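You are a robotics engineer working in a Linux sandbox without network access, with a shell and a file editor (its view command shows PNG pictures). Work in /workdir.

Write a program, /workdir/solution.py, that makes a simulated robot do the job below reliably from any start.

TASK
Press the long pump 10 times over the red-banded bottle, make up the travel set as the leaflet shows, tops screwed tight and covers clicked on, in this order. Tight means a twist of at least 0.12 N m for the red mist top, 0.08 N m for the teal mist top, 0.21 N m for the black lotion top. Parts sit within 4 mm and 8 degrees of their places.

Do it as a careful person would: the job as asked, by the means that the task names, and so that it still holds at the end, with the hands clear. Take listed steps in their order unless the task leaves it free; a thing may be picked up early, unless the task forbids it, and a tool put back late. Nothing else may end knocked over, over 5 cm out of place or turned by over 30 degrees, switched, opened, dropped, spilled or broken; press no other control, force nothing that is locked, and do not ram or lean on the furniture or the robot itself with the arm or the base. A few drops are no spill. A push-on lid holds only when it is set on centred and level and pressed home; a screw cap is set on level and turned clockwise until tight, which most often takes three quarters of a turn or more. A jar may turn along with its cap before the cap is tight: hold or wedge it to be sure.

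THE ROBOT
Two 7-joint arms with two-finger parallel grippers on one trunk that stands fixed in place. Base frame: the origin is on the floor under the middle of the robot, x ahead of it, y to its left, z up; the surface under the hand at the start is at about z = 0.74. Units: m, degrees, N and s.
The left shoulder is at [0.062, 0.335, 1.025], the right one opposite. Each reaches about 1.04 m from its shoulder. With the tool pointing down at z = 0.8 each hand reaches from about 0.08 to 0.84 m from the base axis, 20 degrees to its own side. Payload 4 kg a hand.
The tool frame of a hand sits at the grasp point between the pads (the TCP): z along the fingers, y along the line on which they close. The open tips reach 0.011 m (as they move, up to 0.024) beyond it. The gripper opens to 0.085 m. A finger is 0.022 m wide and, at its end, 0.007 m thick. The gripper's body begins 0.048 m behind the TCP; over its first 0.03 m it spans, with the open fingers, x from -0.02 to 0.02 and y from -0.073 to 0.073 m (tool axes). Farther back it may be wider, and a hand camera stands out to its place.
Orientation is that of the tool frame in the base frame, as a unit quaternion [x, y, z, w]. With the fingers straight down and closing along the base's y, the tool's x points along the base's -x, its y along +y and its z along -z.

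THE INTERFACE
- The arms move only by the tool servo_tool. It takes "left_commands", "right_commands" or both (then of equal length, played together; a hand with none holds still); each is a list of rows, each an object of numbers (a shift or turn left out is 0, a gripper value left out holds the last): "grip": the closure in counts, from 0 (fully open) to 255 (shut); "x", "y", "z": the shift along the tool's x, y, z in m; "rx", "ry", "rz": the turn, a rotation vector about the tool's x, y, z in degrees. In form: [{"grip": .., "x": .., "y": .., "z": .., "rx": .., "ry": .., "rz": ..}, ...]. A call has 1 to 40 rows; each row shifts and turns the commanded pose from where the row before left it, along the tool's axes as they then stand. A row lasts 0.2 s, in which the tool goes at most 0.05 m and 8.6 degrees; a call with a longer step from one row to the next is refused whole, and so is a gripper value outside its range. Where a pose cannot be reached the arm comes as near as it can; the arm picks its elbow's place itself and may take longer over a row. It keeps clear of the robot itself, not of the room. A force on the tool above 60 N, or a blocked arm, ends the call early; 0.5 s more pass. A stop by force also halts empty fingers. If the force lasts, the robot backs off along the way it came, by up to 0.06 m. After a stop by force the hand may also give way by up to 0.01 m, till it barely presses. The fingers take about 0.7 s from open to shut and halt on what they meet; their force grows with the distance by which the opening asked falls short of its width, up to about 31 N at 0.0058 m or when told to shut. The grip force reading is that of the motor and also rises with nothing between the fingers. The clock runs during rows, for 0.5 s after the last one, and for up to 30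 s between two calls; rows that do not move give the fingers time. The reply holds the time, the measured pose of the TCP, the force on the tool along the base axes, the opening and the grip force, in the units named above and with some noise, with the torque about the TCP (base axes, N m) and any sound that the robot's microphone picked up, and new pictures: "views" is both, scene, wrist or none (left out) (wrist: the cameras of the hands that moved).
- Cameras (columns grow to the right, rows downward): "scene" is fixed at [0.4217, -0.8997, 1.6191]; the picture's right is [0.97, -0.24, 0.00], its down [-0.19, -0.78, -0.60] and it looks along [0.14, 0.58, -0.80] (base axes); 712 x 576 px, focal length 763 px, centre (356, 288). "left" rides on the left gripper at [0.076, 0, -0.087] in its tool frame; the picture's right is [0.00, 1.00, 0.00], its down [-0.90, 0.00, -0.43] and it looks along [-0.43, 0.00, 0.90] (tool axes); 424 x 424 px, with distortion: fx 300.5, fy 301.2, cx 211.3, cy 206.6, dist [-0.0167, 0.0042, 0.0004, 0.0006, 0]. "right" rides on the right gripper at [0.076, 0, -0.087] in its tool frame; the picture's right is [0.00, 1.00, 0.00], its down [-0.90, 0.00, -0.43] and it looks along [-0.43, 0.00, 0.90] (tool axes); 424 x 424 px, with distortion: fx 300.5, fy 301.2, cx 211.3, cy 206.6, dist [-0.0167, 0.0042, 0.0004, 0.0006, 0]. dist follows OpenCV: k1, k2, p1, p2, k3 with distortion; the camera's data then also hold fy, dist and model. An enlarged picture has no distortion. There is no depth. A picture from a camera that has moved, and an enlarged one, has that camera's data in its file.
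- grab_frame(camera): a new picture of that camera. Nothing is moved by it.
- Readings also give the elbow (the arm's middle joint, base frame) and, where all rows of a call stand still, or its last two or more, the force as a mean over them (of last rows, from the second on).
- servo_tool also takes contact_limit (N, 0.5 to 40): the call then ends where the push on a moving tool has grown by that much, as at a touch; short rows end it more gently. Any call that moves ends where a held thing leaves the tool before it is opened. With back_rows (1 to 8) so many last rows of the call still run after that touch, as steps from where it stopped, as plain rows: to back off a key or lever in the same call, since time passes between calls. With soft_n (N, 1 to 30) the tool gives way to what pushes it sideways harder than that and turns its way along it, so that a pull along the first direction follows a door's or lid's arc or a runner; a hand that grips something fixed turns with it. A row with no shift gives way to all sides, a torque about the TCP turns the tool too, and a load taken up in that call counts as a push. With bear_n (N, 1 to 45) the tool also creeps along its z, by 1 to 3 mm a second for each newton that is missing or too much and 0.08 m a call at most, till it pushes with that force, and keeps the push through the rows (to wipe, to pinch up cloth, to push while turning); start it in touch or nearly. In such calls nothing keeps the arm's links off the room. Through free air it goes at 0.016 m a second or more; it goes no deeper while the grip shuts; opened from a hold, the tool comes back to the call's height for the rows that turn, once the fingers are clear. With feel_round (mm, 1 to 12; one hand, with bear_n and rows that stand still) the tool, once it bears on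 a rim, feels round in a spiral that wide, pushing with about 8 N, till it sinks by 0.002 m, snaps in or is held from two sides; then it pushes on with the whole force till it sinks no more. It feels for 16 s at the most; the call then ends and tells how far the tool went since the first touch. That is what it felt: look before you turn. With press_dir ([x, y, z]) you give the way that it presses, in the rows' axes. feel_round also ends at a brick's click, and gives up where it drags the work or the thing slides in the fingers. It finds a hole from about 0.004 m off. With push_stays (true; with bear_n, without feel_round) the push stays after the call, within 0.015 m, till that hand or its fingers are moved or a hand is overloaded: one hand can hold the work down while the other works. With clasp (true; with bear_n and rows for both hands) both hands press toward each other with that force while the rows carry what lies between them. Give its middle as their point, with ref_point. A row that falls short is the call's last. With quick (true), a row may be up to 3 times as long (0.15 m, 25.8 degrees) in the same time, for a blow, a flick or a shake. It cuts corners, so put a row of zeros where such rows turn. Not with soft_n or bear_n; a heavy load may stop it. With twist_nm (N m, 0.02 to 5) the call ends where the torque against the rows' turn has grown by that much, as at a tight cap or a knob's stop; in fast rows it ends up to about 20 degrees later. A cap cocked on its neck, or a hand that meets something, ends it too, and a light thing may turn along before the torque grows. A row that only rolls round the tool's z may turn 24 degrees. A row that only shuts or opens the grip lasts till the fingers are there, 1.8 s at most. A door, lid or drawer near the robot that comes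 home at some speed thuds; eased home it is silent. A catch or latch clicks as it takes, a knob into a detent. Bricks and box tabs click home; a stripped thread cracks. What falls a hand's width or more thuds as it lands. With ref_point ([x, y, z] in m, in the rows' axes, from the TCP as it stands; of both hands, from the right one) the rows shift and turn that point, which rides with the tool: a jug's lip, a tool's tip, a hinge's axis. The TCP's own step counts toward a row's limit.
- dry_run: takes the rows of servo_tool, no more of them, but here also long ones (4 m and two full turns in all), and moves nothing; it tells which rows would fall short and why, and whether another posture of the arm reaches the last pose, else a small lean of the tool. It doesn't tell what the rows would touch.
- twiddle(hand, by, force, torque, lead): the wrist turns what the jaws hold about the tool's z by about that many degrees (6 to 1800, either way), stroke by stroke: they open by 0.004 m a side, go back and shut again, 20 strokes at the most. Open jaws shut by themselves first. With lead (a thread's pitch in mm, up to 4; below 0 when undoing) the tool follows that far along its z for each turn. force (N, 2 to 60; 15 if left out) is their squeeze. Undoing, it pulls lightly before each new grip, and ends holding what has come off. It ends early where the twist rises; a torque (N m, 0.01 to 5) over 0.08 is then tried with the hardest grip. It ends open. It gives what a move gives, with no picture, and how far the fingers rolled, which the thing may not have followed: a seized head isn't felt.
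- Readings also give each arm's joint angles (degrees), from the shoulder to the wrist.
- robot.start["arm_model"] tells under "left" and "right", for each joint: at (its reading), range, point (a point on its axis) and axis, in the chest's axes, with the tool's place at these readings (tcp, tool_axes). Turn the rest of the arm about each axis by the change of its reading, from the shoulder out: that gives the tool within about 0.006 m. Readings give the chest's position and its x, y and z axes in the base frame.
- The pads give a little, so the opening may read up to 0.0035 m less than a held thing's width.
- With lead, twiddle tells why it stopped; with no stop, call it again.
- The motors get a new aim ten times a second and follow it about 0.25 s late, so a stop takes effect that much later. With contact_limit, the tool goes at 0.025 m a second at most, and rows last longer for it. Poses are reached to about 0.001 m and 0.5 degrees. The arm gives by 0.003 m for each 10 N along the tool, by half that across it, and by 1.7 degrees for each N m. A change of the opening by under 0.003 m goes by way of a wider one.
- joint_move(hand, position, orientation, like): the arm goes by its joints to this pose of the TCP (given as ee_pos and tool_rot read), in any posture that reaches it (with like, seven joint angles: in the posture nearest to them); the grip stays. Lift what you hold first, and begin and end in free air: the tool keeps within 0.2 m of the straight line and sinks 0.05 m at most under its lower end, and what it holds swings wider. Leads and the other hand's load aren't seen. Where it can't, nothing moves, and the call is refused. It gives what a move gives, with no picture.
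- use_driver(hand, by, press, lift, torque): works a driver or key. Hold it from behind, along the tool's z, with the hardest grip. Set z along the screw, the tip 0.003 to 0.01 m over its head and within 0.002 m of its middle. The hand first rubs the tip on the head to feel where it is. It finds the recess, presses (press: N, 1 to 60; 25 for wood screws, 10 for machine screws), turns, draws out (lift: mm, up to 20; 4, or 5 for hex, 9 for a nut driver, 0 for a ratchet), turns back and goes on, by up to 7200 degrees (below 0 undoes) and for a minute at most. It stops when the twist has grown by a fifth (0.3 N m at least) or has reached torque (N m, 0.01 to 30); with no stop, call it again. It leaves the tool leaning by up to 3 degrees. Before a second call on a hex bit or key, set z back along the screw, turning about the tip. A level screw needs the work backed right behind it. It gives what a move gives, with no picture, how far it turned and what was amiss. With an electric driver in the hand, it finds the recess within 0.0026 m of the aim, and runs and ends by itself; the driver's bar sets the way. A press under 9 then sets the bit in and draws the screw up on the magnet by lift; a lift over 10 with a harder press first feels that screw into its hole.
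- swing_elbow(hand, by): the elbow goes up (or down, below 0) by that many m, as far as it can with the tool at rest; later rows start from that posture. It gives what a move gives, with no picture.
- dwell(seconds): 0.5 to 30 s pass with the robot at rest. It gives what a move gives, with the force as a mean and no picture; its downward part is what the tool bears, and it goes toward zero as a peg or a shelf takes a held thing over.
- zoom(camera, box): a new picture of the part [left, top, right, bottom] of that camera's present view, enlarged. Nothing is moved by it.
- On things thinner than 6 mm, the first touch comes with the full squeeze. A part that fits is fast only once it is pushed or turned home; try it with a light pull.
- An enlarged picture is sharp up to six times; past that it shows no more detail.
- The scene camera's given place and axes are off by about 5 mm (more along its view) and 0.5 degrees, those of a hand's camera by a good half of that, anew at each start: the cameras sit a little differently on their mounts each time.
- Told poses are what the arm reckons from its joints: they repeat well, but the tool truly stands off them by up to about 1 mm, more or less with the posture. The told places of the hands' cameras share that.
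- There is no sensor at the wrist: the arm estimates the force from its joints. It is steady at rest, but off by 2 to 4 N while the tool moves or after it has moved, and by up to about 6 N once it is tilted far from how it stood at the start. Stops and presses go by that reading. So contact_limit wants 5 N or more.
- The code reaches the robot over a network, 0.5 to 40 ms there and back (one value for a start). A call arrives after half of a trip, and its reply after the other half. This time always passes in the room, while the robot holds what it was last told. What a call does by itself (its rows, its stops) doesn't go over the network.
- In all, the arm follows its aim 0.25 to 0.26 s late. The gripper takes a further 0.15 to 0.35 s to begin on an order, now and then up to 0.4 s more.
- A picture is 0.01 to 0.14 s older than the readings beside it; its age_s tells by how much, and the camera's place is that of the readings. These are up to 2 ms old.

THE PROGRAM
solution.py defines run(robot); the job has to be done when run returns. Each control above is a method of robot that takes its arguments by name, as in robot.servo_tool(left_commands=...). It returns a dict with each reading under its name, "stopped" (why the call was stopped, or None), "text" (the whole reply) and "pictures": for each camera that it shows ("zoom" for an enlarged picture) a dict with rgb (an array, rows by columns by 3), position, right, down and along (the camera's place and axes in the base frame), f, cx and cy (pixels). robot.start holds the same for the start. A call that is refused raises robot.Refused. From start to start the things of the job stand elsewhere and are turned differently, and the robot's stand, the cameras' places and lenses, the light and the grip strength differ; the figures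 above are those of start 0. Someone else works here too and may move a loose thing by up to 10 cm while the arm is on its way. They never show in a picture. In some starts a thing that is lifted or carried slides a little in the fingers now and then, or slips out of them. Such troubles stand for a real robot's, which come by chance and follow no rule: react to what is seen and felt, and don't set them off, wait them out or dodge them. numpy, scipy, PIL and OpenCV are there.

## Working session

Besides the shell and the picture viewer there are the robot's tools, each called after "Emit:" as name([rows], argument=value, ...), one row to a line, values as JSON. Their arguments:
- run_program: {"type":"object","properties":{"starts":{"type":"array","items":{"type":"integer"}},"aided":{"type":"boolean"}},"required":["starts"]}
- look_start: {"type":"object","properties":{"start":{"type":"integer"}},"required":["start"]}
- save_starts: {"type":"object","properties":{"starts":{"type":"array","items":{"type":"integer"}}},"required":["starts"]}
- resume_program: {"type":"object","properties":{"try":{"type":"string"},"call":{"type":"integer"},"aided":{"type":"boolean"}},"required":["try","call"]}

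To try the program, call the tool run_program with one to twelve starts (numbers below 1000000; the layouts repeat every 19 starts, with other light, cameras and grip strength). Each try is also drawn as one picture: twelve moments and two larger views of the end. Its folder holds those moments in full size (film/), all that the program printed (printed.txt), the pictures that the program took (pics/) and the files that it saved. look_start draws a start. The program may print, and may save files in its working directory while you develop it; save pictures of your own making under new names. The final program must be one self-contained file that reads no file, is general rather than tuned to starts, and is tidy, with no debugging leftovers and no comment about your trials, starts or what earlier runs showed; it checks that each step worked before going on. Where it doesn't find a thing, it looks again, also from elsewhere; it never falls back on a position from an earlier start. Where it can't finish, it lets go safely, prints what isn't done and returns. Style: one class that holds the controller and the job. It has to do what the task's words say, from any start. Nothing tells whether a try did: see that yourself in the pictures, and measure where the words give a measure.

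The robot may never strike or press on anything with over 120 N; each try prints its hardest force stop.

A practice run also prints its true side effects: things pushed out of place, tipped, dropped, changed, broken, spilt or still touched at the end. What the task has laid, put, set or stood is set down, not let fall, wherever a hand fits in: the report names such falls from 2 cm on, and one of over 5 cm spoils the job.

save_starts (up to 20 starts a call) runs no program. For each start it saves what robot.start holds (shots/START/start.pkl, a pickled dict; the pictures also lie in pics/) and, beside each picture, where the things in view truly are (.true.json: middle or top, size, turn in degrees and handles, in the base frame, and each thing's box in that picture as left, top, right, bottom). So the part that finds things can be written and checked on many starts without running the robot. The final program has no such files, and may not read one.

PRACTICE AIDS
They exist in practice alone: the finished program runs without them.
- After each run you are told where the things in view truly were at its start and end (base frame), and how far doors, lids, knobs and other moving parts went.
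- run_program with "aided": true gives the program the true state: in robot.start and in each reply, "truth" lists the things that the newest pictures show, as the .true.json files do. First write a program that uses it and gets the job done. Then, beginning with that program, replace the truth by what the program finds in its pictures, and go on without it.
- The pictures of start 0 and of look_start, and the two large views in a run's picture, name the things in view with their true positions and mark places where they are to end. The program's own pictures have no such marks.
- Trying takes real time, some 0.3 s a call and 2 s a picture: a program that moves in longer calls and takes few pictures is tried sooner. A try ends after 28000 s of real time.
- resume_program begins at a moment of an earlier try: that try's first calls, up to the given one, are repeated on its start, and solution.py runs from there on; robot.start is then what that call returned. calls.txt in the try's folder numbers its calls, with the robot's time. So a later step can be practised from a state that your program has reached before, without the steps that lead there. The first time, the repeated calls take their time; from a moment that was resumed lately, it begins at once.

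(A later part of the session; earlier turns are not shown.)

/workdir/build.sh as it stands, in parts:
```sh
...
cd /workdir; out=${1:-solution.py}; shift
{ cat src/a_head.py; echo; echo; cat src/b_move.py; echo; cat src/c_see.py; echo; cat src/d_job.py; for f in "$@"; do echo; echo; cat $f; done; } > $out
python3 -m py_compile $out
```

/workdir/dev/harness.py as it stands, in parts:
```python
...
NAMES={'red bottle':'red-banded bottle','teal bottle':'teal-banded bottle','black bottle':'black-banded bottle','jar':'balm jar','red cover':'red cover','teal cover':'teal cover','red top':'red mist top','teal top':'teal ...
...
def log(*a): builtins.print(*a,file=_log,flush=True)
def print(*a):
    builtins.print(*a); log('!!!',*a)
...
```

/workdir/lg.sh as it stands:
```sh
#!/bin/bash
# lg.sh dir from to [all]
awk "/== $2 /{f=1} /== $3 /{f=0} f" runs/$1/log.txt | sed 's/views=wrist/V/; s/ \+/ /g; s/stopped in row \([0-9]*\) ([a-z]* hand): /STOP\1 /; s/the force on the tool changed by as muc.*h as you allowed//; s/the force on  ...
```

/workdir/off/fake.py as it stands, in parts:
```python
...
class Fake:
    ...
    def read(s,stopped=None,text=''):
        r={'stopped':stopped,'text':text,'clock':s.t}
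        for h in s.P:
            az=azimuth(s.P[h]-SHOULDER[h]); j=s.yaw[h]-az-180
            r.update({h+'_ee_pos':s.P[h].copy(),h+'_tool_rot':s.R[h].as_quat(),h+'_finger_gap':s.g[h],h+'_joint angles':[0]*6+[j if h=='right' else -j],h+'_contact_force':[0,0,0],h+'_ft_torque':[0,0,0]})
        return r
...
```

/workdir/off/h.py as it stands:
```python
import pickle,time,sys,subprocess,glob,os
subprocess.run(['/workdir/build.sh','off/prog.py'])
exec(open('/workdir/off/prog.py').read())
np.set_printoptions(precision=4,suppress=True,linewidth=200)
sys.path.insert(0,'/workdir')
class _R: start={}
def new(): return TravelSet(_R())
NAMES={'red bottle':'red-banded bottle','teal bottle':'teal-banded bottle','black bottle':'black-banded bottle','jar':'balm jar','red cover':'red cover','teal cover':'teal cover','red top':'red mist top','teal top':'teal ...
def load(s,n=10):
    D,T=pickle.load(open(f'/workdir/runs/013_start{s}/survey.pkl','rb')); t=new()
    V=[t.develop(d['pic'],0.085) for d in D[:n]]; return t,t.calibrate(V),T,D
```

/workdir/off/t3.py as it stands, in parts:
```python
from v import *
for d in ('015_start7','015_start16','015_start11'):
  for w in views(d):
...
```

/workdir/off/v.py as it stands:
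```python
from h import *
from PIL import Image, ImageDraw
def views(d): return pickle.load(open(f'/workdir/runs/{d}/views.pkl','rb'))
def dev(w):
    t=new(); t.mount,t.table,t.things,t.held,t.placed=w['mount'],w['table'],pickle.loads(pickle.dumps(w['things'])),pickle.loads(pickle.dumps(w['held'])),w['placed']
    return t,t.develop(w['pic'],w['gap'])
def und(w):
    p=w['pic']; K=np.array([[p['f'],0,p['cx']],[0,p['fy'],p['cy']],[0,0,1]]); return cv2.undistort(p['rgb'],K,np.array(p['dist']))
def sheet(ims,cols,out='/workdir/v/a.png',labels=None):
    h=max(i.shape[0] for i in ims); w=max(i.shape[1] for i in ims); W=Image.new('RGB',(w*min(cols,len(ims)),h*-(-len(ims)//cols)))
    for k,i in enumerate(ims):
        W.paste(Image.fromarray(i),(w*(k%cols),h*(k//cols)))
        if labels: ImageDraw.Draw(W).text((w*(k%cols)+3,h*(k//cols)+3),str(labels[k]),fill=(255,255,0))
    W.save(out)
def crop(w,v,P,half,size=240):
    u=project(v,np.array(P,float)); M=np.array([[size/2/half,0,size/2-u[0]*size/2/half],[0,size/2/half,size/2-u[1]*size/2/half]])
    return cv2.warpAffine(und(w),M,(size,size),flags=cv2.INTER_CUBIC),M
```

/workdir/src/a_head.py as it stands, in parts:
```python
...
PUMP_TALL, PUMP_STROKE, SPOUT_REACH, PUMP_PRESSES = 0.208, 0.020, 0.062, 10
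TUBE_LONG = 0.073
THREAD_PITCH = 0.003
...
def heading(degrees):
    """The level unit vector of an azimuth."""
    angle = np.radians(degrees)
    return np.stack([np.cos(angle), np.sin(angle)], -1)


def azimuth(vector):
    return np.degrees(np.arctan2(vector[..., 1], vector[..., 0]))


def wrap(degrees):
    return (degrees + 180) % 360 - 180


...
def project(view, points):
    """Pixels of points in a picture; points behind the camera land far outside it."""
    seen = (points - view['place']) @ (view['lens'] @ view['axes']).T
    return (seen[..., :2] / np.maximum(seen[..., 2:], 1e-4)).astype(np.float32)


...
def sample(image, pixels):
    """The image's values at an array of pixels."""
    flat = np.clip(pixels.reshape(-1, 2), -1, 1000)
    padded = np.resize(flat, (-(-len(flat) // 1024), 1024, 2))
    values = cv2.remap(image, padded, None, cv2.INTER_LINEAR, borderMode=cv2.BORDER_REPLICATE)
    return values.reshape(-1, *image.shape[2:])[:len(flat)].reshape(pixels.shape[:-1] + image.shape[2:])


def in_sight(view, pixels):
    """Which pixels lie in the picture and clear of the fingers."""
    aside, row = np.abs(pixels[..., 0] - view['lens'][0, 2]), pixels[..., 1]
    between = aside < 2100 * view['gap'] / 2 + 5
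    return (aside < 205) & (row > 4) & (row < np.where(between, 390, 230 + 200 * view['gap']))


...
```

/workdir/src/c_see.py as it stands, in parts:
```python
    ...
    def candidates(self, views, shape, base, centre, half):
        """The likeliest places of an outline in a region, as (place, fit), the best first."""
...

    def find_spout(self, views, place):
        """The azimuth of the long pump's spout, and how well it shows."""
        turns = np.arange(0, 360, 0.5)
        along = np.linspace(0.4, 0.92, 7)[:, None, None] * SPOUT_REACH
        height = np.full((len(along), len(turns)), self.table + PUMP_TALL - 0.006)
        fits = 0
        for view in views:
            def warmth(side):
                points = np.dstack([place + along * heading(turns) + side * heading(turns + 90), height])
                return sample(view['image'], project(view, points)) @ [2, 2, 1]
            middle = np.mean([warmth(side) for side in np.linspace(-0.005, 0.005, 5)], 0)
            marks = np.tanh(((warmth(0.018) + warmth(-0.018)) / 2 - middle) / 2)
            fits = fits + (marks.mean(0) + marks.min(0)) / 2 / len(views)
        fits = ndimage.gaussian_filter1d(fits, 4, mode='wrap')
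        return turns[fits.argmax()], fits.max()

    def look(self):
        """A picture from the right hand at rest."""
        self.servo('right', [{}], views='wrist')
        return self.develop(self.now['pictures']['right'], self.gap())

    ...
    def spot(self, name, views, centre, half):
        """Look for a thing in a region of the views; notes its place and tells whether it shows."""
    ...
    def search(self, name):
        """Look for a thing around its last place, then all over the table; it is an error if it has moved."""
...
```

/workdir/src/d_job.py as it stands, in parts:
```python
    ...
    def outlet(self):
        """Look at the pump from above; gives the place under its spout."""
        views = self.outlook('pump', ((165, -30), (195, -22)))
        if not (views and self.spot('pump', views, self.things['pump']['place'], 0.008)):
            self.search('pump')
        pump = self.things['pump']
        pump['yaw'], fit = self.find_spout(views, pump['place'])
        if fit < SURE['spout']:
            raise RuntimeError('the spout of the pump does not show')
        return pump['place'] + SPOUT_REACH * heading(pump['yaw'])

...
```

```bash
cd /workdir; grep -E "^==|lower left|seated|T0|TT|heard|!!!|  bottle" runs/018_start16/log.txt | sed 's/ \+/ /g; s/ j \[[^]]*\]//; s/(age 0)//g' | cut -c1-200
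```

```text
== 7 the red top call 199 clock 285.2
 bottle red bottle err [-0.2 -0.8] tilt 1 z [0.746, 0.837]/0.7471 yaw -108.0/-19 
 lower left 0.0059 red top err [0.6 1.1] tilt 0 z [0.764, 0.857]/0.8382 yaw 150.0/150 
 lower left -0.0005 red top err [0.5 0.3] tilt 0 z [0.757, 0.851]/0.8318 yaw 150.0/150 
 TT 180 R 0.29 L 0.02 FR [-3.2, -1.8, 6.8] gf 40.1 yaw -30.0 -108.0 [0.756, 0.849] base 0.0829
 TT 360 R 0.28 L -0.12 FR [1.9, 3.6, 1.5] gf 39.8 yaw 150.0 -108.0 [0.754, 0.848] base 0.0813
 TT 372 R 0.25 L 0.01 FR [0.3, 1.0, 0.9] gf 40.0 yaw 139.0 -108.0 [0.754, 0.848] base 0.0812
 TT 384 R 0.3 L 0.07 FR [0.3, 1.8, 0.1] gf 39.9 yaw 127.0 -108.0 [0.754, 0.848] base 0.0811
 TT 396 R 0.18 L 0.05 FR [1.4, 1.2, -0.9] gf 39.5 yaw 115.0 -108.0 [0.754, 0.847] base 0.0810
 TT 408 R 0.28 L -0.11 FR [0.4, 2.1, -0.3] gf 39.6 yaw 102.0 -108.0 [0.754, 0.847] base 0.0809
 TT 420 R 0.28 L -0.08 FR [-0.7, 2.7, 0.8] gf 40.1 yaw 90.0 -108.0 [0.754, 0.847] base 0.0808
 TT 432 R -0.02 L -0.3 FR [-0.2, 1.8, 1.5] gf 39.6 yaw 79.0 -108.0 [0.754, 0.848] base 0.0812
 TT 444 R -0.07 L 0.05 FR [0.6, 1.5, 0.3] gf 39.8 yaw 67.0 -108.0 [0.754, 0.848] base 0.0811
 TT 456 R 0.1 L 0.09 FR [0.1, 1.8, -0.5] gf 39.6 yaw 55.0 -108.0 [0.754, 0.847] base 0.0809
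 TT 468 R 0.23 L -0.13 FR [-0.3, 2.0, 0.0] gf 39.7 yaw 43.0 -108.0 [0.754, 0.847] base 0.0809
 TT 480 R 0.3 L -0.06 FR [2.1, 3.1, 1.0] gf 40.3 yaw 30.0 -108.0 [0.753, 0.847] base 0.0805
 TT 492 R 0.09 L -0.07 FR [0.7, 2.6, 0.9] gf 39.9 yaw 19.0 -108.0 [0.753, 0.847] base 0.0801
 TT 504 R 0.18 L -0.17 FR [1.6, 1.5, 0.3] gf 39.4 yaw 7.0 -108.0 [0.753, 0.847] base 0.0806
 TT 516 R 0.26 L -0.08 FR [0.5, 2.2, 0.4] gf 39.6 yaw -5.0 -108.0 [0.753, 0.846] base 0.0800
 TT 528 R 0.48 L -0.34 FR [0.8, 2.4, -0.4] gf 39.7 yaw -17.0 -108.0 [0.753, 0.846] base 0.0799
 TT 540 R 0.41 L -0.22 FR [1.1, 1.7, 0.4] gf 39.4 yaw -29.0 -108.0 [0.753, 0.846] base 0.0799
 TT 552 R 0.71 L -0.74 FR [-0.3, 1.6, 0.4] gf 39.4 yaw -31.0 -109.0 [0.752, 0.846] base 0.0798
 TT 564 R 0.43 L -0.44 FR [0.8, 0.8, 0.5] gf 39.2 yaw -31.0 -108.0 [0.753, 0.846] base 0.0798
 TT 576 R 0.67 L -0.47 FR [1.0, -0.1, 1.2] gf 39.9 yaw -31.0 -109.0 [0.752, 0.846] base 0.0798
 TT 588 R 0.86 L -0.63 FR [1.2, -0.4, 0.3] gf 39.6 yaw -31.0 -109.0 [0.752, 0.846] base 0.0797
 TT 600 R 0.52 L -0.61 FR [0.8, 1.2, 0.3] gf 39.4 yaw -30.0 -108.0 [0.752, 0.846] base 0.0799
== 8 the teal top call 274 clock 391.9
 bottle teal bottle err [0.4 0.4] tilt 0 z [0.746, 0.837]/0.7471 yaw -20.0/-0 
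 lower left 0.0058 teal top err [1.3 2.1] tilt 0 z [0.764, 0.857]/0.8382 yaw -180.0/-180 
 lower left 0.0058 teal top err [1.3 2.2] tilt 0 z [0.764, 0.857]/0.8381 yaw 180.0/180 
 lower left 0.0061 teal top err [0.9 1.2] tilt 0 z [0.764, 0.857]/0.8384 yaw -180.0/-180 
 lower left 0.0059 teal top err [0.2 1.2] tilt 0 z [0.764, 0.857]/0.8383 yaw 180.0/180 
 lower left 0.0060 teal top err [1.1 1.5] tilt 0 z [0.764, 0.857]/0.8383 yaw -180.0/-180 
 lower left 0.0059 teal top err [0.9 1.9] tilt 0 z [0.764, 0.857]/0.8383 yaw -180.0/-180 
 lower left 0.0058 teal top err [1.4 1.3] tilt 0 z [0.764, 0.857]/0.8381 yaw -180.0/-180 
 lower left 0.0058 teal top err [0.5 1.9] tilt 0 z [0.764, 0.857]/0.8381 yaw -180.0/-180 
 lower left 0.0059 teal top err [1.2 1.8] tilt 0 z [0.764, 0.857]/0.8382 yaw -180.0/-180 
 lower left 0.0059 teal top err [0.7 1.5] tilt 0 z [0.764, 0.857]/0.8382 yaw -180.0/-180 
 lower left 0.0062 teal top err [0.8 2.1] tilt 0 z [0.764, 0.857]/0.8385 yaw -180.0/-180 
 lower left 0.0062 teal top err [0.7 1.7] tilt 0 z [0.764, 0.857]/0.8385 yaw -180.0/-180 
 lower left 0.0061 teal top err [0.8 1.5] tilt 0 z [0.764, 0.857]/0.8385 yaw 180.0/180 
 lower left 0.0063 teal top err [1.4 1.5] tilt 0 z [0.764, 0.857]/0.8386 yaw -179.0/-180 
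 lower left 0.0061 teal top err [0.9 1.1] tilt 0 z [0.764, 0.857]/0.8385 yaw -180.0/180 
 lower left 0.0062 teal top err [0.6 1.6] tilt 0 z [0.764, 0.857]/0.8385 yaw -180.0/-180 
!!! the teal top: the teal top did not go in
== 8 the teal top call 356 clock 470.9
 bottle teal bottle err [ 0.3 -0.3] tilt 0 z [0.746, 0.837]/0.7471 yaw -20.0/-0 
 lower left 0.0063 teal top err [1.8 1.6] tilt 0 z [0.764, 0.857]/0.8386 yaw -179.0/-180 
 lower left 0.0061 teal top err [1.2 0.9] tilt 0 z [0.763, 0.857]/0.8384 yaw -179.0/-180 
 lower left 0.0062 teal top err [1.1 0.9] tilt 0 z [0.764, 0.857]/0.8385 yaw -179.0/-180 
 lower left 0.0060 teal top err [1.6 1.8] tilt 0 z [0.763, 0.857]/0.8383 yaw -179.0/-180 
 lower left 0.0062 teal top err [0.7 1.9] tilt 0 z [0.764, 0.857]/0.8385 yaw -179.0/-180 
 lower left 0.0066 teal top err [0.4 1.5] tilt 0 z [0.764, 0.857]/0.8389 yaw -179.0/-180 
 lower left 0.0065 teal top err [0.6 1.4] tilt 0 z [0.764, 0.857]/0.8388 yaw -179.0/-180 
 lower left 0.0065 teal top err [0.8 1.5] tilt 0 z [0.764, 0.857]/0.8388 yaw -179.0/-179 
 lower left 0.0067 teal top err [0.5 1.1] tilt 1 z [0.764, 0.858]/0.8391 yaw -179.0/-179 
 lower left 0.0067 teal top err [1.2 1. ] tilt 0 z [0.764, 0.857]/0.8390 yaw -179.0/-180 
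 lower left 0.0066 teal top err [0.7 1.1] tilt 1 z [0.764, 0.858]/0.8390 yaw -179.0/-179 
 lower left 0.0067 teal top err [0.5 1.6] tilt 0 z [0.764, 0.857]/0.8390 yaw -179.0/-179 
 lower left 0.0067 teal top err [1.1 1.3] tilt 0 z [0.764, 0.857]/0.8390 yaw -179.0/-179 
 lower left 0.0067 teal top err [1.1 1.5] tilt 0 z [0.764, 0.857]/0.8390 yaw -179.0/-180 
 lower left 0.0066 teal top err [0.9 1.3] tilt 0 z [0.764, 0.857]/0.8389 yaw -179.0/-179 
 lower left 0.0066 teal top err [1.2 1.3] tilt 1 z [0.764, 0.858]/0.8390 yaw -179.0/-179 
!!! the teal top: the teal top did not go in
== 8 the teal top call 427 clock 532.3
 bottle teal bottle err [-0.1 0.3] tilt 0 z [0.746, 0.837]/0.7471 yaw -19.0/-0 
 lower left 0.0035 teal top err [ 0.1 -0.5] tilt 0 z [0.764, 0.857]/0.8359 yaw -179.0/180 
 lower left 0.0035 teal top err [ 0.3 -0.5] tilt 0 z [0.764, 0.857]/0.8358 yaw -179.0/180 
 lower left 0.0033 teal top err [-0.2 -0.5] tilt 0 z [0.764, 0.857]/0.8356 yaw -179.0/-180 
 lower left -0.0029 teal top err [-0.1 -0.3] tilt 0 z [0.757, 0.851]/0.8295 yaw -179.0/-180 
 TT 180 R 0.19 L -0.2 FR [-0.4, 1.1, 5.8] gf 39.9 yaw 1.0 -19.0 [0.756, 0.849] base 0.0805
 TT 360 R 0.16 L -0.41 FR [0.3, 1.2, 2.5] gf 40.1 yaw -178.0 -19.0 [0.754, 0.848] base 0.0786
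 TT 372 R 0.14 L -0.06 FR [-0.9, 0.6, 0.0] gf 40.3 yaw 170.0 -19.0 [0.754, 0.848] base 0.0786
 TT 384 R 0.29 L -0.11 FR [-0.9, -0.6, 0.9] gf 39.8 yaw 158.0 -19.0 [0.754, 0.848] base 0.0784
 TT 396 R 0.17 L -0.15 FR [-0.9, 0.9, -0.6] gf 39.9 yaw 146.0 -19.0 [0.754, 0.848] base 0.0783
 TT 408 R 0.13 L -0.17 FR [-1.6, -0.7, -0.6] gf 40.0 yaw 134.0 -19.0 [0.754, 0.847] base 0.0782
 TT 420 R 0.09 L -0.17 FR [-2.1, 0.3, -0.8] gf 39.7 yaw 122.0 -19.0 [0.753, 0.847] base 0.0781
 TT 432 R -0.06 L -0.1 FR [-0.1, 1.3, -0.3] gf 39.5 yaw 110.0 -19.0 [0.753, 0.847] base 0.0783
 TT 444 R 0.17 L -0.12 FR [0.4, 2.4, -0.5] gf 39.7 yaw 98.0 -19.0 [0.753, 0.847] base 0.0782
 TT 456 R 0.19 L -0.3 FR [-0.4, 2.0, -0.6] gf 39.6 yaw 86.0 -19.0 [0.753, 0.847] base 0.0781
 TT 468 R 0.07 L -0.43 FR [-0.6, 3.1, 0.7] gf 40.3 yaw 74.0 -19.0 [0.753, 0.847] base 0.0780
 TT 480 R 0.08 L -0.49 FR [-0.8, 1.0, -0.1] gf 40.0 yaw 62.0 -19.0 [0.753, 0.847] base 0.0779
 TT 492 R 0.21 L -0.5 FR [-0.1, 1.6, -0.5] gf 40.4 yaw 50.0 -19.0 [0.753, 0.847] base 0.0774
 TT 504 R 0.07 L -0.41 FR [-1.2, 1.1, 0.5] gf 40.0 yaw 38.0 -19.0 [0.753, 0.847] base 0.0773
 TT 516 R 0.16 L -0.4 FR [0.6, 1.9, 0.5] gf 39.8 yaw 26.0 -19.0 [0.753, 0.846] base 0.0772
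 TT 528 R 0.29 L -0.31 FR [0.8, 1.4, 0.3] gf 40.0 yaw 14.0 -19.0 [0.753, 0.846] base 0.0771
 TT 540 R 0.33 L -0.31 FR [0.1, 1.4, -0.5] gf 39.5 yaw 2.0 -19.0 [0.752, 0.846] base 0.0770
 TT 552 R 0.67 L -0.86 FR [1.9, 0.4, 2.8] gf 40.0 yaw 0.0 -20.0 [0.752, 0.846] base 0.0768
 TT 564 R 0.49 L -0.7 FR [1.3, 1.4, 2.5] gf 39.6 yaw 1.0 -20.0 [0.752, 0.846] base 0.0767
 TT 576 R 0.48 L -0.56 FR [1.5, 0.8, 2.1] gf 39.7 yaw 1.0 -20.0 [0.752, 0.846] base 0.0767
 TT 588 R 0.59 L -0.5 FR [0.7, -0.6, 2.3] gf 40.2 yaw 0.0 -20.0 [0.752, 0.846] base 0.0766
 TT 600 R 0.26 L -0.35 FR [0.8, 0.1, 2.2] gf 40.1 yaw 1.0 -19.0 [0.752, 0.846] base 0.0765
== 9 the black top call 501 clock 628.9
 bottle black bottle err [-0.9 0.5] tilt 0 z [0.746, 0.837]/0.7471 yaw 152.0/-40 
 lower left 0.0058 black top err [ 0.1 -0.6] tilt 0 z [0.764, 0.856]/0.8381 yaw -130.0/-130 
 lower left 0.0056 black top err [-0.2 -0.2] tilt 1 z [0.763, 0.856]/0.8379 yaw -130.0/-130 
 lower left 0.0059 black top err [-0.5 -0.3] tilt 0 z [0.764, 0.856]/0.8382 yaw -130.0/-130 
 lower left 0.0057 black top err [-0.1 -0.8] tilt 1 z [0.764, 0.856]/0.8380 yaw -130.0/-130 
 lower left -0.0006 black top err [0.1 0. ] tilt 0 z [0.757, 0.849]/0.8317 yaw -130.0/-130 
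 TT 180 R 0.21 L -0.39 FR [1.6, 2.5, 3.8] gf 39.7 yaw 50.0 152.0 [0.756, 0.847] base 0.0830
 TT 360 R 0.17 L -0.1 FR [2.1, 0.0, 3.1] gf 40.2 yaw -130.0 152.0 [0.754, 0.846] base 0.0812
 TT 372 R 0.01 L -0.12 FR [1.1, 0.6, -1.1] gf 39.5 yaw -142.0 152.0 [0.754, 0.846] base 0.0811
 TT 384 R 0.17 L -0.09 FR [1.8, -0.4, -0.8] gf 40.1 yaw -154.0 152.0 [0.754, 0.846] base 0.0812
 TT 396 R 0.06 L -0.17 FR [2.7, 0.1, -0.5] gf 39.8 yaw -166.0 152.0 [0.754, 0.846] base 0.0809
 TT 408 R -0.02 L -0.05 FR [0.7, 0.2, 0.0] gf 39.4 yaw -178.0 152.0 [0.754, 0.846] base 0.0808
 TT 420 R 0.24 L 0.01 FR [1.3, 0.4, 0.4] gf 39.9 yaw 170.0 152.0 [0.754, 0.846] base 0.0808
 TT 432 R 0.12 L 0.09 FR [0.5, -0.2, 0.5] gf 40.1 yaw 158.0 152.0 [0.753, 0.845] base 0.0806
 TT 444 R 0.16 L 0.03 FR [0.3, 0.6, 0.0] gf 39.7 yaw 146.0 152.0 [0.753, 0.845] base 0.0804
 TT 456 R 0.29 L 0.06 FR [0.6, 0.5, -0.5] gf 39.3 yaw 134.0 152.0 [0.753, 0.845] base 0.0804
 TT 468 R 0.22 L -0.07 FR [0.7, 0.0, -0.8] gf 39.5 yaw 122.0 152.0 [0.753, 0.845] base 0.0802
 TT 480 R 0.09 L -0.07 FR [1.2, -0.5, -0.3] gf 40.2 yaw 110.0 152.0 [0.753, 0.845] base 0.0801
 TT 492 R 0.07 L -0.12 FR [1.6, 1.0, 0.2] gf 40.1 yaw 98.0 152.0 [0.753, 0.845] base 0.0800
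 TT 504 R 0.13 L -0.05 FR [0.6, -0.2, -0.8] gf 40.1 yaw 86.0 152.0 [0.753, 0.845] base 0.0799
 TT 516 R 0.3 L -0.07 FR [0.1, 0.6, 0.0] gf 39.8 yaw 74.0 152.0 [0.753, 0.845] base 0.0800
 TT 528 R 0.41 L -0.13 FR [0.7, 0.2, 0.1] gf 39.7 yaw 62.0 151.0 [0.753, 0.845] base 0.0799
 TT 540 R 0.5 L -0.41 FR [-1.1, -1.6, 0.9] gf 40.0 yaw 51.0 151.0 [0.752, 0.844] base 0.0798
 TT 552 R 0.43 L -0.44 FR [-0.2, 0.8, 0.0] gf 39.8 yaw 49.0 151.0 [0.753, 0.844] base 0.0798
 TT 564 R 0.51 L -0.67 FR [-0.8, 1.0, -0.3] gf 39.8 yaw 42.0 145.0 [0.753, 0.845] base 0.0799
 TT 576 R 0.55 L -0.81 FR [0.9, 1.0, -1.1] gf 39.4 yaw 34.0 136.0 [0.752, 0.845] base 0.0799
 TT 588 R 0.81 L -0.96 FR [0.7, -0.3, -0.6] gf 39.6 yaw 31.0 134.0 [0.752, 0.845] base 0.0803
 TT 600 R 0.89 L -0.98 FR [0.0, -1.8, 0.9] gf 39.5 yaw 29.0 131.0 [0.752, 0.846] base 0.0808
!!! The travel set is made up.
```

```bash
cd /workdir && python3 - <<'E'
import re,numpy as np
L=open('runs/018_start16/log.txt').read().split('\n')
cur=[];out=[]
for i,l in enumerate(L):
    if l.startswith('=='): 
        if cur: out.append(cur)
        cur=[]
    if 'conta=6' in l or 'conta=10' in l:
        p=np.array(re.search(r'\[([^\]]*)\]',l).group(1).split(),float); cur.append(p)
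out.append(cur)
for c in out:
    c=np.array(c); ref=c[-1] if c[-1,2]<0.862 else np.array(out[3][-1])
    print('ref',ref); print(' '.join('(%.1f %.1f)'%tuple((p-ref)[:2]*1000) for p in c))
E
W=150 ./lg.sh 018_start16 8 9 all | sed -n '28,48p'
```

```text
ref [ 0.4015 -0.4199  0.8596]
(-0.9 -1.2) (0.0 0.0)
ref [ 0.4412 -0.3951  0.8602]
(1.5 -0.2) (1.5 2.1) (1.2 -0.9) (1.3 -0.1) (1.4 1.4) (2.0 -1.4) (-0.2 -0.1) (2.8 1.8) (-0.6 -1.4) (3.9 0.3) (0.9 2.9) (1.0 -2.5) (-1.1 -0.8) (2.8 -1.6) (-0.9 1.7) (-1.2 1.4)
ref [ 0.4412 -0.3951  0.8602]
(-0.1 -0.4) (1.3 0.9) (-0.9 -1.0) (0.6 -0.1) (-1.3 0.9) (-0.6 -1.5) (-1.5 0.5) (0.8 1.6) (-2.8 -1.9) (2.1 0.2) (-0.4 1.9) (-0.5 -2.3) (-2.9 -0.7) (1.2 -2.3) (-2.2 1.3) (-1.8 1.1)
ref [ 0.4412 -0.3951  0.8602]
(-0.9 0.9) (0.6 1.1) (-2.1 -0.1) (0.0 0.0)
ref [ 0.4832 -0.3723  0.8595]
(-0.1 -0.6) (1.8 0.8) (-0.5 -1.3) (1.9 -0.8) (0.0 0.0)
 #298 421.5 r17 conta=7 [ 0.441 -0.3952 0.8705] y229.9 p-10.2 F [0.5, 0.9, 0.7] Tz 0.32 g 0.0223 
 #299 422.2 r1 [ 0.4418 -0.3951 0.8706] y229.9 p-10.2 F [0.1, 1.2, -0.7] Tz 0.14 g 0.0223 
 #300 423.3 r4 conta=6 [ 0.4427 -0.3953 0.8659] y229.9 p-10.2 F [-0.1, 0.6, 0.9] Tz 0.24 g 0.0223 STOP3 
 lower left 0.0058 teal top err [1.3 2.1] tilt 0 z [0.764, 0.857]/0.8382 yaw -180.0/-180 (age 0)
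 #301 424.1 r1 [ 0.4424 -0.3951 0.868 ] y229.9 p-10.2 F [0.5, 1.0, -0.2] Tz 0.11 g 0.0223 
 #302 424.8 r1 [ 0.4426 -0.3944 0.8679] y229.4 p-9.7 F [-0.3, 0.9, -0.2] Tz 0.2 g 0.0223 
 #303 425.4 r1 [ 0.4427 -0.3928 0.8675] y229.5 p-9.8 F [0.2, 1.2, -0.3] Tz 0.14 g 0.0223 
 #304 426.2 r1 [ 0.4425 -0.3945 0.8678] y229.4 p-9.8 F [0.0, 1.7, -0.7] Tz 0.15 g 0.0223 
 #305 426.9 r1 [ 0.4425 -0.3943 0.8677] y229.4 p-9.8 F [-0.1, 1.6, -0.5] Tz 0.17 g 0.0223 
 #306 427.9 r4 conta=6 [ 0.4427 -0.393 0.8659] y229.5 p-9.8 F [-0.7, 1.1, 0.4] Tz 0.11 g 0.0223 STOP3 
 lower left 0.0058 teal top err [1.3 2.2] tilt 0 z [0.764, 0.857]/0.8381 yaw 180.0/180 (age 0)
 #307 428.6 r1 [ 0.4421 -0.3938 0.8678] y229.4 p-9.8 F [-0.3, 1.2, -0.8] Tz 0.02 g 0.0223 
 #308 429.3 r1 [ 0.441 -0.3958 0.868 ] y230.0 p-9.8 F [0.6, 1.0, -0.3] Tz 0.19 g 0.0223 
 #309 430.4 r4 conta=6 [ 0.4424 -0.396 0.8662] y229.9 p-9.8 F [-0.2, 0.1, 1.4] Tz 0.1 g 0.0223 STOP3 
 lower left 0.0061 teal top err [0.9 1.2] tilt 0 z [0.764, 0.857]/0.8384 yaw -180.0/-180 (age 0)
 #310 431.3 r1 [ 0.4419 -0.3956 0.8683] y230.0 p-9.8 F [0.3, -0.1, 0.5] Tz 0.03 g 0.0223 
 #311 432.0 r1 [ 0.4427 -0.3951 0.8679] y229.5 p-10.3 F [0.7, -0.2, 0.1] Tz 0.03 g 0.0223 
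 #312 433.0 r4 conta=6 [ 0.4425 -0.3952 0.866 ] y229.4 p-10.3 F [0.6, -0.6, 0.5] Tz 0.18 g 0.0223 STOP3 
 lower left 0.0059 teal top err [0.2 1.2] tilt 0 z [0.764, 0.857]/0.8383 yaw 180.0/180 (age 0)
 #313 433.7 r1 [ 0.4427 -0.3953 0.8682] y229.4 p-10.3 F [0.3, -0.8, 0.0] Tz 0.13 g 0.0223 
 #314 434.4 r1 [ 0.4414 -0.3934 0.8678] y229.9 p-9.8 F [0.4, -0.9, -0.2] Tz 0.19 g 0.0223 
```

```bash
cd /workdir && cat > off/t5.py <<'E'
from v import *
ims=[];labs=[]
for d in ('016_start16','015_start7','015_start11','015_start3'):
  k=0
  for w in views(d):
    T=w['truth'].get(NAMES['black top'])
    if not T: continue
    t,v=dev(w); P=np.array(T['centre'][:2]); base=T['foot_top_z'][0]+0.073
    u=project(v,np.r_[P,base+0.03]); dist=np.linalg.norm(np.r_[P,base+0.03]-v['place'])
    if not in_sight(v,u) or dist>0.30: continue
    k+=1
    if k>(12 if d[:3]=='016' else 2): continue
    im,M=crop(w,v,np.r_[P,base+0.03],0.035*300/dist,210); im=np.ascontiguousarray(im)
    y=T['yaw']
    for a in (0,0.012,0.024):
        for s in (-0.006,0.006):
            u=project(v,np.r_[P+a*heading(y)+s*heading(y+90),base+0.036]); cv2.circle(im,tuple(int(round(x)) for x in M@np.r_[u,1]),1,(255,255,0),-1)
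    ims.append(im); labs.append('%s %d %.2f'%(d[9:],w['n'],dist))
sheet(ims,6,labels=labs)
E
PYTHONPATH=$PYTHONPATH:off python3 off/t5.py
```

```text
(no output)
```

View /workdir/v/a.png

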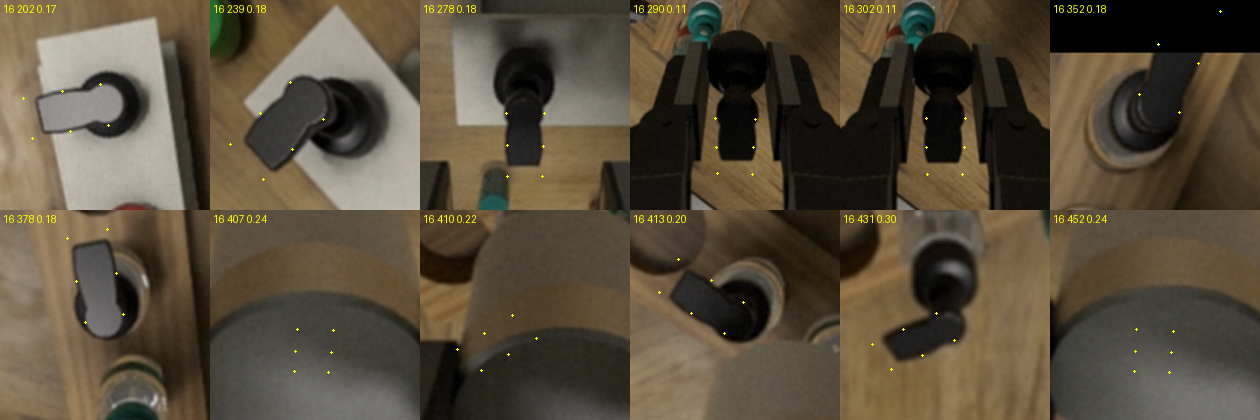

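```bash
cd /workdir && python3 - <<'E'
def sub(f,a,b,cnt=1):
    s=open(f).read(); assert s.count(a)>=1,(f,a); open(f,'w').write(s.replace(a,b,cnt))
B,C,D,A='src/b_move.py','src/c_see.py','src/d_job.py','src/a_head.py'
s=open(C).read(); i=s.index("    def find_spout(self"); j=s.index("    def look(self")
s=s[:i]+'''    def find_spout(self, views, name):
        """The azimuth of a pump's spout, and how well it shows."""
        thing, (first, last, half, height, shade) = self.things[name], SPOUTS[name]
        turns = np.arange(0, 360, 0.5)
        along = np.linspace(first, last, 7)[:, None, None]
        heights = np.full((len(along), len(turns)), thing['base'] + height)
        fits = 0
        for view in views:
            def warmth(side):
                points = np.dstack([thing['place'] + along * heading(turns) + side * heading(turns + 90), heights])
                return sample(view['image'], project(view, points)) @ [2, 2, shade]
            middle = np.mean([warmth(side) for side in np.linspace(-half, half, 5)], 0)
            beside = np.mean([warmth(side) for side in np.outer([-half, half], [2, 3]).ravel()], 0)
            marks = np.tanh((beside - middle) / 2)
            fits = fits + (marks.mean(0) + marks.min(0)) / 2 / len(views)
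        fits = ndimage.gaussian_filter1d(fits, 0.25 / last, mode='wrap')
        return turns[fits.argmax()], fits.max()

'''+s[j:]
open(C,'w').write(s)
sub(A,"TUBE_LONG = 0.073","""# Where a spout shows: (from, to, half width, height over the foot, how much its darkness counts).
SPOUTS = {'pump': (0.025, 0.057, 0.006, PUMP_TALL - 0.006, 1), 'black top': (0.012, 0.019, 0.0045, 0.036, 0)}
TUBE_LONG = 0.073""")
sub(D,"self.find_spout(views, pump['place'])","self.find_spout(views, 'pump')")
E
cat > off/t6.py <<'E'
from v import *
for d in ('016_start16','018_start16','017_start16'):
  for w in views(d):
    T=w['truth'].get(NAMES['black top'])
    if not T or T['centre'][0]>0.6 or (w['held'] and w['held']['name']=='black top'): continue
    t,v=dev(w); P=np.array(T['centre'][:2]); base=T['foot_top_z'][0]+0.073+0.001
    u=project(v,np.r_[P,base+0.03]); ray=np.r_[P,base+0.03]-v['place']; dist=np.linalg.norm(ray)
    if not in_sight(v,u) or dist>0.36: continue
    p,f=t.candidates([v],t.shapes['black top'],base,P,0.006)[0]
    t.things['black top']={'place':p,'base':base}
    y,g=t.find_spout([v],'black top')
    print(w['n'],'d %.2f ang %.0f rel %.0f'%(dist,np.degrees(np.arccos(-ray[2]/dist)),wrap(azimuth(ray)-T['yaw'])),((p-P)*1000).round(1),'%.2f'%f,'yaw err %.1f %.2f'%(wrap(y-T['yaw']),g),w['held'] and w['held']['name'])
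for d in ('015_start16','015_start7','015_start11','015_start3'):
  W=[w for w in views(d) if w['title'].startswith('filling') and not w['held'] and w['pose'][4]<-5 and w['pose'][2]>1.0]
  for a,b in zip(W[::2],W[1::2]):
    t,v=dev(a); _,v2=dev(b); t.spot('pump',[v,v2],t.things['pump']['place'],0.008); T=b['truth']['long pump']
    y,g=t.find_spout([v,v2],'pump'); print(d,y,g,azimuth(np.subtract(T['centre'],T['handles'][0])))
E
PYTHONPATH=$PYTHONPATH:off python3 off/t6.py
```

```text
352 d 0.18 ang 11 rel -40 [ 0.3 -0.2] 0.63 yaw err 10.5 0.43 red cover
378 d 0.18 ang 9 rel 152 [0.3 0.9] 0.22 yaw err -5.5 0.30 teal cover
407 d 0.24 ang 52 rel 4 [-5.7 -6.1] 0.00 yaw err -91.0 0.15 jar
410 d 0.22 ang 39 rel 47 [-4.8 -8.4] 0.00 yaw err 91.5 0.09 jar
413 d 0.20 ang 9 rel 90 [-1.   0.7] 0.83 yaw err -4.5 0.30 jar
428 d 0.26 ang 22 rel 83 [-1.7  6.6] 0.03 yaw err -25.0 0.31 jar
431 d 0.30 ang 36 rel 64 [-0.4  1.3] 0.57 yaw err -10.0 0.22 jar
434 d 0.35 ang 36 rel 106 [-0.6  0.6] 0.53 yaw err -6.5 0.27 jar
437 d 0.33 ang 30 rel 157 [-0.6  1.1] 0.35 yaw err -4.0 0.32 jar
452 d 0.24 ang 52 rel 2 [-5.8 -6. ] 0.00 yaw err -88.0 0.14 jar
455 d 0.22 ang 39 rel 45 [-4.1 -7.9] 0.00 yaw err -111.5 0.19 jar
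458 d 0.20 ang 7 rel 83 [-0.7  1. ] 0.75 yaw err -5.5 0.34 jar
473 d 0.26 ang 22 rel 83 [-1.6  5.3] 0.15 yaw err -19.5 0.31 jar
476 d 0.30 ang 36 rel 64 [-0.1  1.5] 0.57 yaw err -8.5 0.23 jar
479 d 0.35 ang 35 rel 106 [-0.6  0.7] 0.53 yaw err -7.5 0.25 jar
482 d 0.33 ang 30 rel 157 [-0.5  0.9] 0.33 yaw err -3.0 0.32 jar
015_start16 117.0 0.44357886524859613 114.77514056883193
015_start16 119.0 0.4316924587655838 114.77514056883193
015_start7 102.5 0.5033589013861948 98.13010235415598
015_start7 103.5 0.48340872339879054 98.13010235415598
015_start11 89.0 0.4744079879480557 90.0
015_start11 90.0 0.4504622095713702 90.0
015_start3 151.5 0.4084208616774433 149.74356283647074
015_start3 151.0 0.4398332953684891 149.74356283647074
```

```bash
cd /workdir && cat > off/t7.py <<'E'
from v import *
ims=[]
for w in views('016_start16'):
    if w['n'] not in (378,413,458,437): continue
    T=w['truth'].get(NAMES['black top']); t,v=dev(w); P=np.array(T['centre'][:2]); base=T['foot_top_z'][0]+0.074
    p,f=t.candidates([v],t.shapes['black top'],base,P,0.006)[0]; y=T['yaw']
    # rectified crop at head height, spout along +x
    a,s=np.meshgrid(np.arange(-0.02,0.03,0.00015),np.arange(-0.02,0.02,0.00015))
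    pts=np.dstack([p+a[...,None]*heading(y)+s[...,None]*heading(y-90),np.full(a.shape,base+0.036)])
    im=cv2.remap(und(w),project(v,pts),None,cv2.INTER_CUBIC); im=np.uint8(np.clip(im*1.7,0,255))
    for A in (0,0.01,0.02):
        for S in (-0.0055,0,0.0055): cv2.circle(im,(int((A+0.02)/0.00015),int((S+0.02)/0.00015)),1,(255,255,0),-1)
    ims.append(im); print(y,w['truth']['black lotion pump'])
sheet(ims,4)
E
PYTHONPATH=$PYTHONPATH:off python3 off/t7.py | cut -c1-300
```

```text
31.0 {'name': 'black lotion pump', 'centre': [0.49, -0.364, 0.86], 'handles': [[0.485, -0.367, 0.864]], 'moves': 'slides', 'axis': [0.0, 0.0, -1.0], 'now': -0.0, 'shut_open': [0.0, 0.006]}
31.0 {'name': 'black lotion pump', 'centre': [0.49, -0.364, 0.86], 'handles': [[0.486, -0.367, 0.864]], 'moves': 'slides', 'axis': [0.0, 0.0, -1.0], 'now': -0.0, 'shut_open': [0.0, 0.006]}
31.0 {'name': 'black lotion pump', 'centre': [0.49, -0.364, 0.86], 'handles': [[0.486, -0.367, 0.864]], 'moves': 'slides', 'axis': [0.0, 0.0, -1.0], 'now': -0.0, 'shut_open': [0.0, 0.006]}
31.0 {'name': 'black lotion pump', 'centre': [0.49, -0.364, 0.86], 'handles': [[0.486, -0.367, 0.864]], 'moves': 'slides', 'axis': [0.0, 0.0, -1.0], 'now': -0.0, 'shut_open': [0.0, 0.006]}
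```

View /workdir/v/a.png

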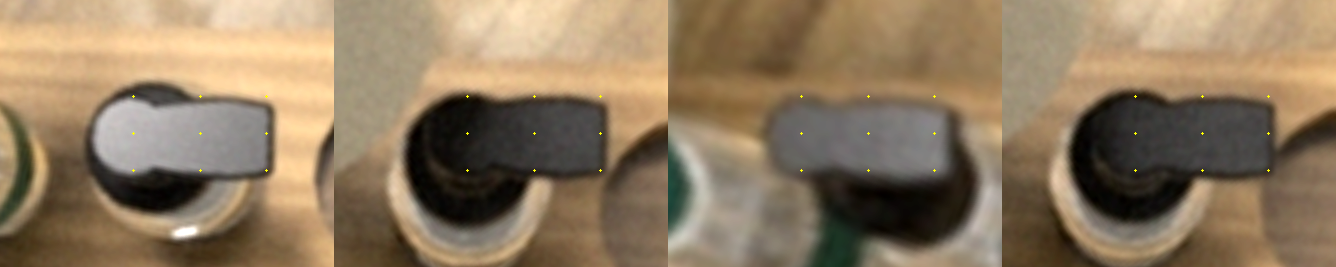

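```bash
cd /workdir && cat > off/t8.py <<'E'
from v import *
def head(v,place,base,pen):
    turns=np.arange(0,360,0.5)[:,None,None]; shifts=np.linspace(-0.0015,0.0015,13)[None,:,None]
    al=np.r_[np.tile(np.linspace(0.010,0.019,7),2),np.full(7,0.021)]; sd=np.r_[np.full(7,-0.0057),np.full(7,0.0057),np.linspace(-0.004,0.004,7)]
    na=np.r_[np.zeros(14),np.ones(7)]; ns=np.r_[-np.ones(7),np.ones(7),np.zeros(7)]
    def warm(o):
        p=place+(al+o*na)[...,None]*heading(turns)+(sd+o*ns+shifts)[...,None]*heading(turns+90)
        return sample(v['image'],project(v,np.concatenate([p,np.full(p.shape[:-1]+(1,),base+0.036)],-1)))@[2,2,1]
    f=np.tanh((warm(0.0007)-warm(-0.0007))/2).mean(2)-pen*(shifts[...,0]/0.001)**2
    f=ndimage.gaussian_filter1d(f.max(1),2,mode='wrap'); return f.argmax()/2,f.max()
for d in ('016_start16','018_start16','017_start16','015_start16'):
  for w in views(d):
    T=w['truth'].get(NAMES['black top'])
    if not T or (w['held'] and w['held']['name']=='black top') or w['n'] in (407,410,428,452,455,473): continue
    t,v=dev(w); P=np.array(T['centre'][:2]); base=T['foot_top_z'][0]+0.073+0.001
    u=project(v,np.r_[P,base+0.03]); ray=np.r_[P,base+0.03]-v['place']; dist=np.linalg.norm(ray)
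    if not in_sight(v,u) or dist>0.26: continue
    p,f=t.candidates([v],t.shapes['black top'],base,P,0.006)[0]
    print(d[:3],w['n'],'d %.2f ang %.0f rel %.0f'%(dist,np.degrees(np.arccos(-ray[2]/dist)),wrap(azimuth(ray)-T['yaw'])),((p-P)*1000).round(1),'%.2f'%f,[('%.1f %.2f'%(wrap(y-T['yaw']),g)) for y,g in (head(v,p,base,pen) for pen in (9,0.05,0.01))])
E
PYTHONPATH=$PYTHONPATH:off python3 off/t8.py | cut -c1-300
```

```text
016 202 d 0.17 ang 3 rel -32 [0.3 1.1] 0.87 ['2.5 0.18', '2.5 0.18', '1.5 0.19']
016 239 d 0.18 ang 22 rel -67 [-0.5 -0.5] 0.15 ['3.5 0.31', '3.5 0.32', '3.0 0.32']
016 278 d 0.18 ang 25 rel 0 [-0.3  0.6] 0.62 ['0.5 0.31', '0.0 0.31', '0.0 0.31']
016 352 d 0.18 ang 11 rel -40 [ 0.3 -0.2] 0.63 ['7.5 0.26', '9.0 0.27', '13.5 0.30']
016 378 d 0.18 ang 9 rel 152 [0.3 0.9] 0.22 ['-3.5 0.28', '-3.0 0.29', '-1.5 0.29']
016 413 d 0.20 ang 9 rel 90 [-1.   0.7] 0.83 ['-2.5 0.40', '-2.5 0.41', '-1.5 0.41']
016 458 d 0.20 ang 7 rel 83 [-0.7  1. ] 0.75 ['-3.0 0.35', '-2.5 0.36', '-1.5 0.36']
018 202 d 0.17 ang 3 rel -36 [0.4 0.7] 0.86 ['2.5 0.18', '2.5 0.19', '1.0 0.19']
018 277 d 0.18 ang 22 rel -66 [-1.1  2.5] 0.38 ['14.5 0.22', '14.0 0.23', '12.5 0.23']
018 504 d 0.17 ang 14 rel 3 [-2.   0.5] 0.11 ['-2.5 0.28', '-2.5 0.29', '-2.0 0.29']
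018 507 d 0.23 ang 48 rel -120 [-0.1  0.2] 0.91 ['10.5 0.18', '10.5 0.18', '57.0 0.19']
018 510 d 0.22 ang 35 rel -71 [-0.5  1.6] 0.51 ['119.0 0.26', '119.5 0.26', '121.5 0.27']
018 513 d 0.21 ang 9 rel 2 [-1.6  0.3] 0.24 ['-1.0 0.21', '-1.0 0.21', '-1.0 0.21']
017 202 d 0.17 ang 3 rel -37 [0.3 0.8] 0.86 ['2.5 0.18', '2.5 0.18', '2.0 0.19']
017 275 d 0.18 ang 22 rel -67 [-1.2  2.5] 0.37 ['14.5 0.22', '14.0 0.23', '137.0 0.24']
017 351 d 0.17 ang 25 rel 1 [-0.3  0.6] 0.54 ['0.0 0.32', '-0.5 0.33', '-0.5 0.33']
015 202 d 0.17 ang 3 rel -33 [0.5 0.8] 0.84 ['2.5 0.18', '2.0 0.18', '1.5 0.19']
```

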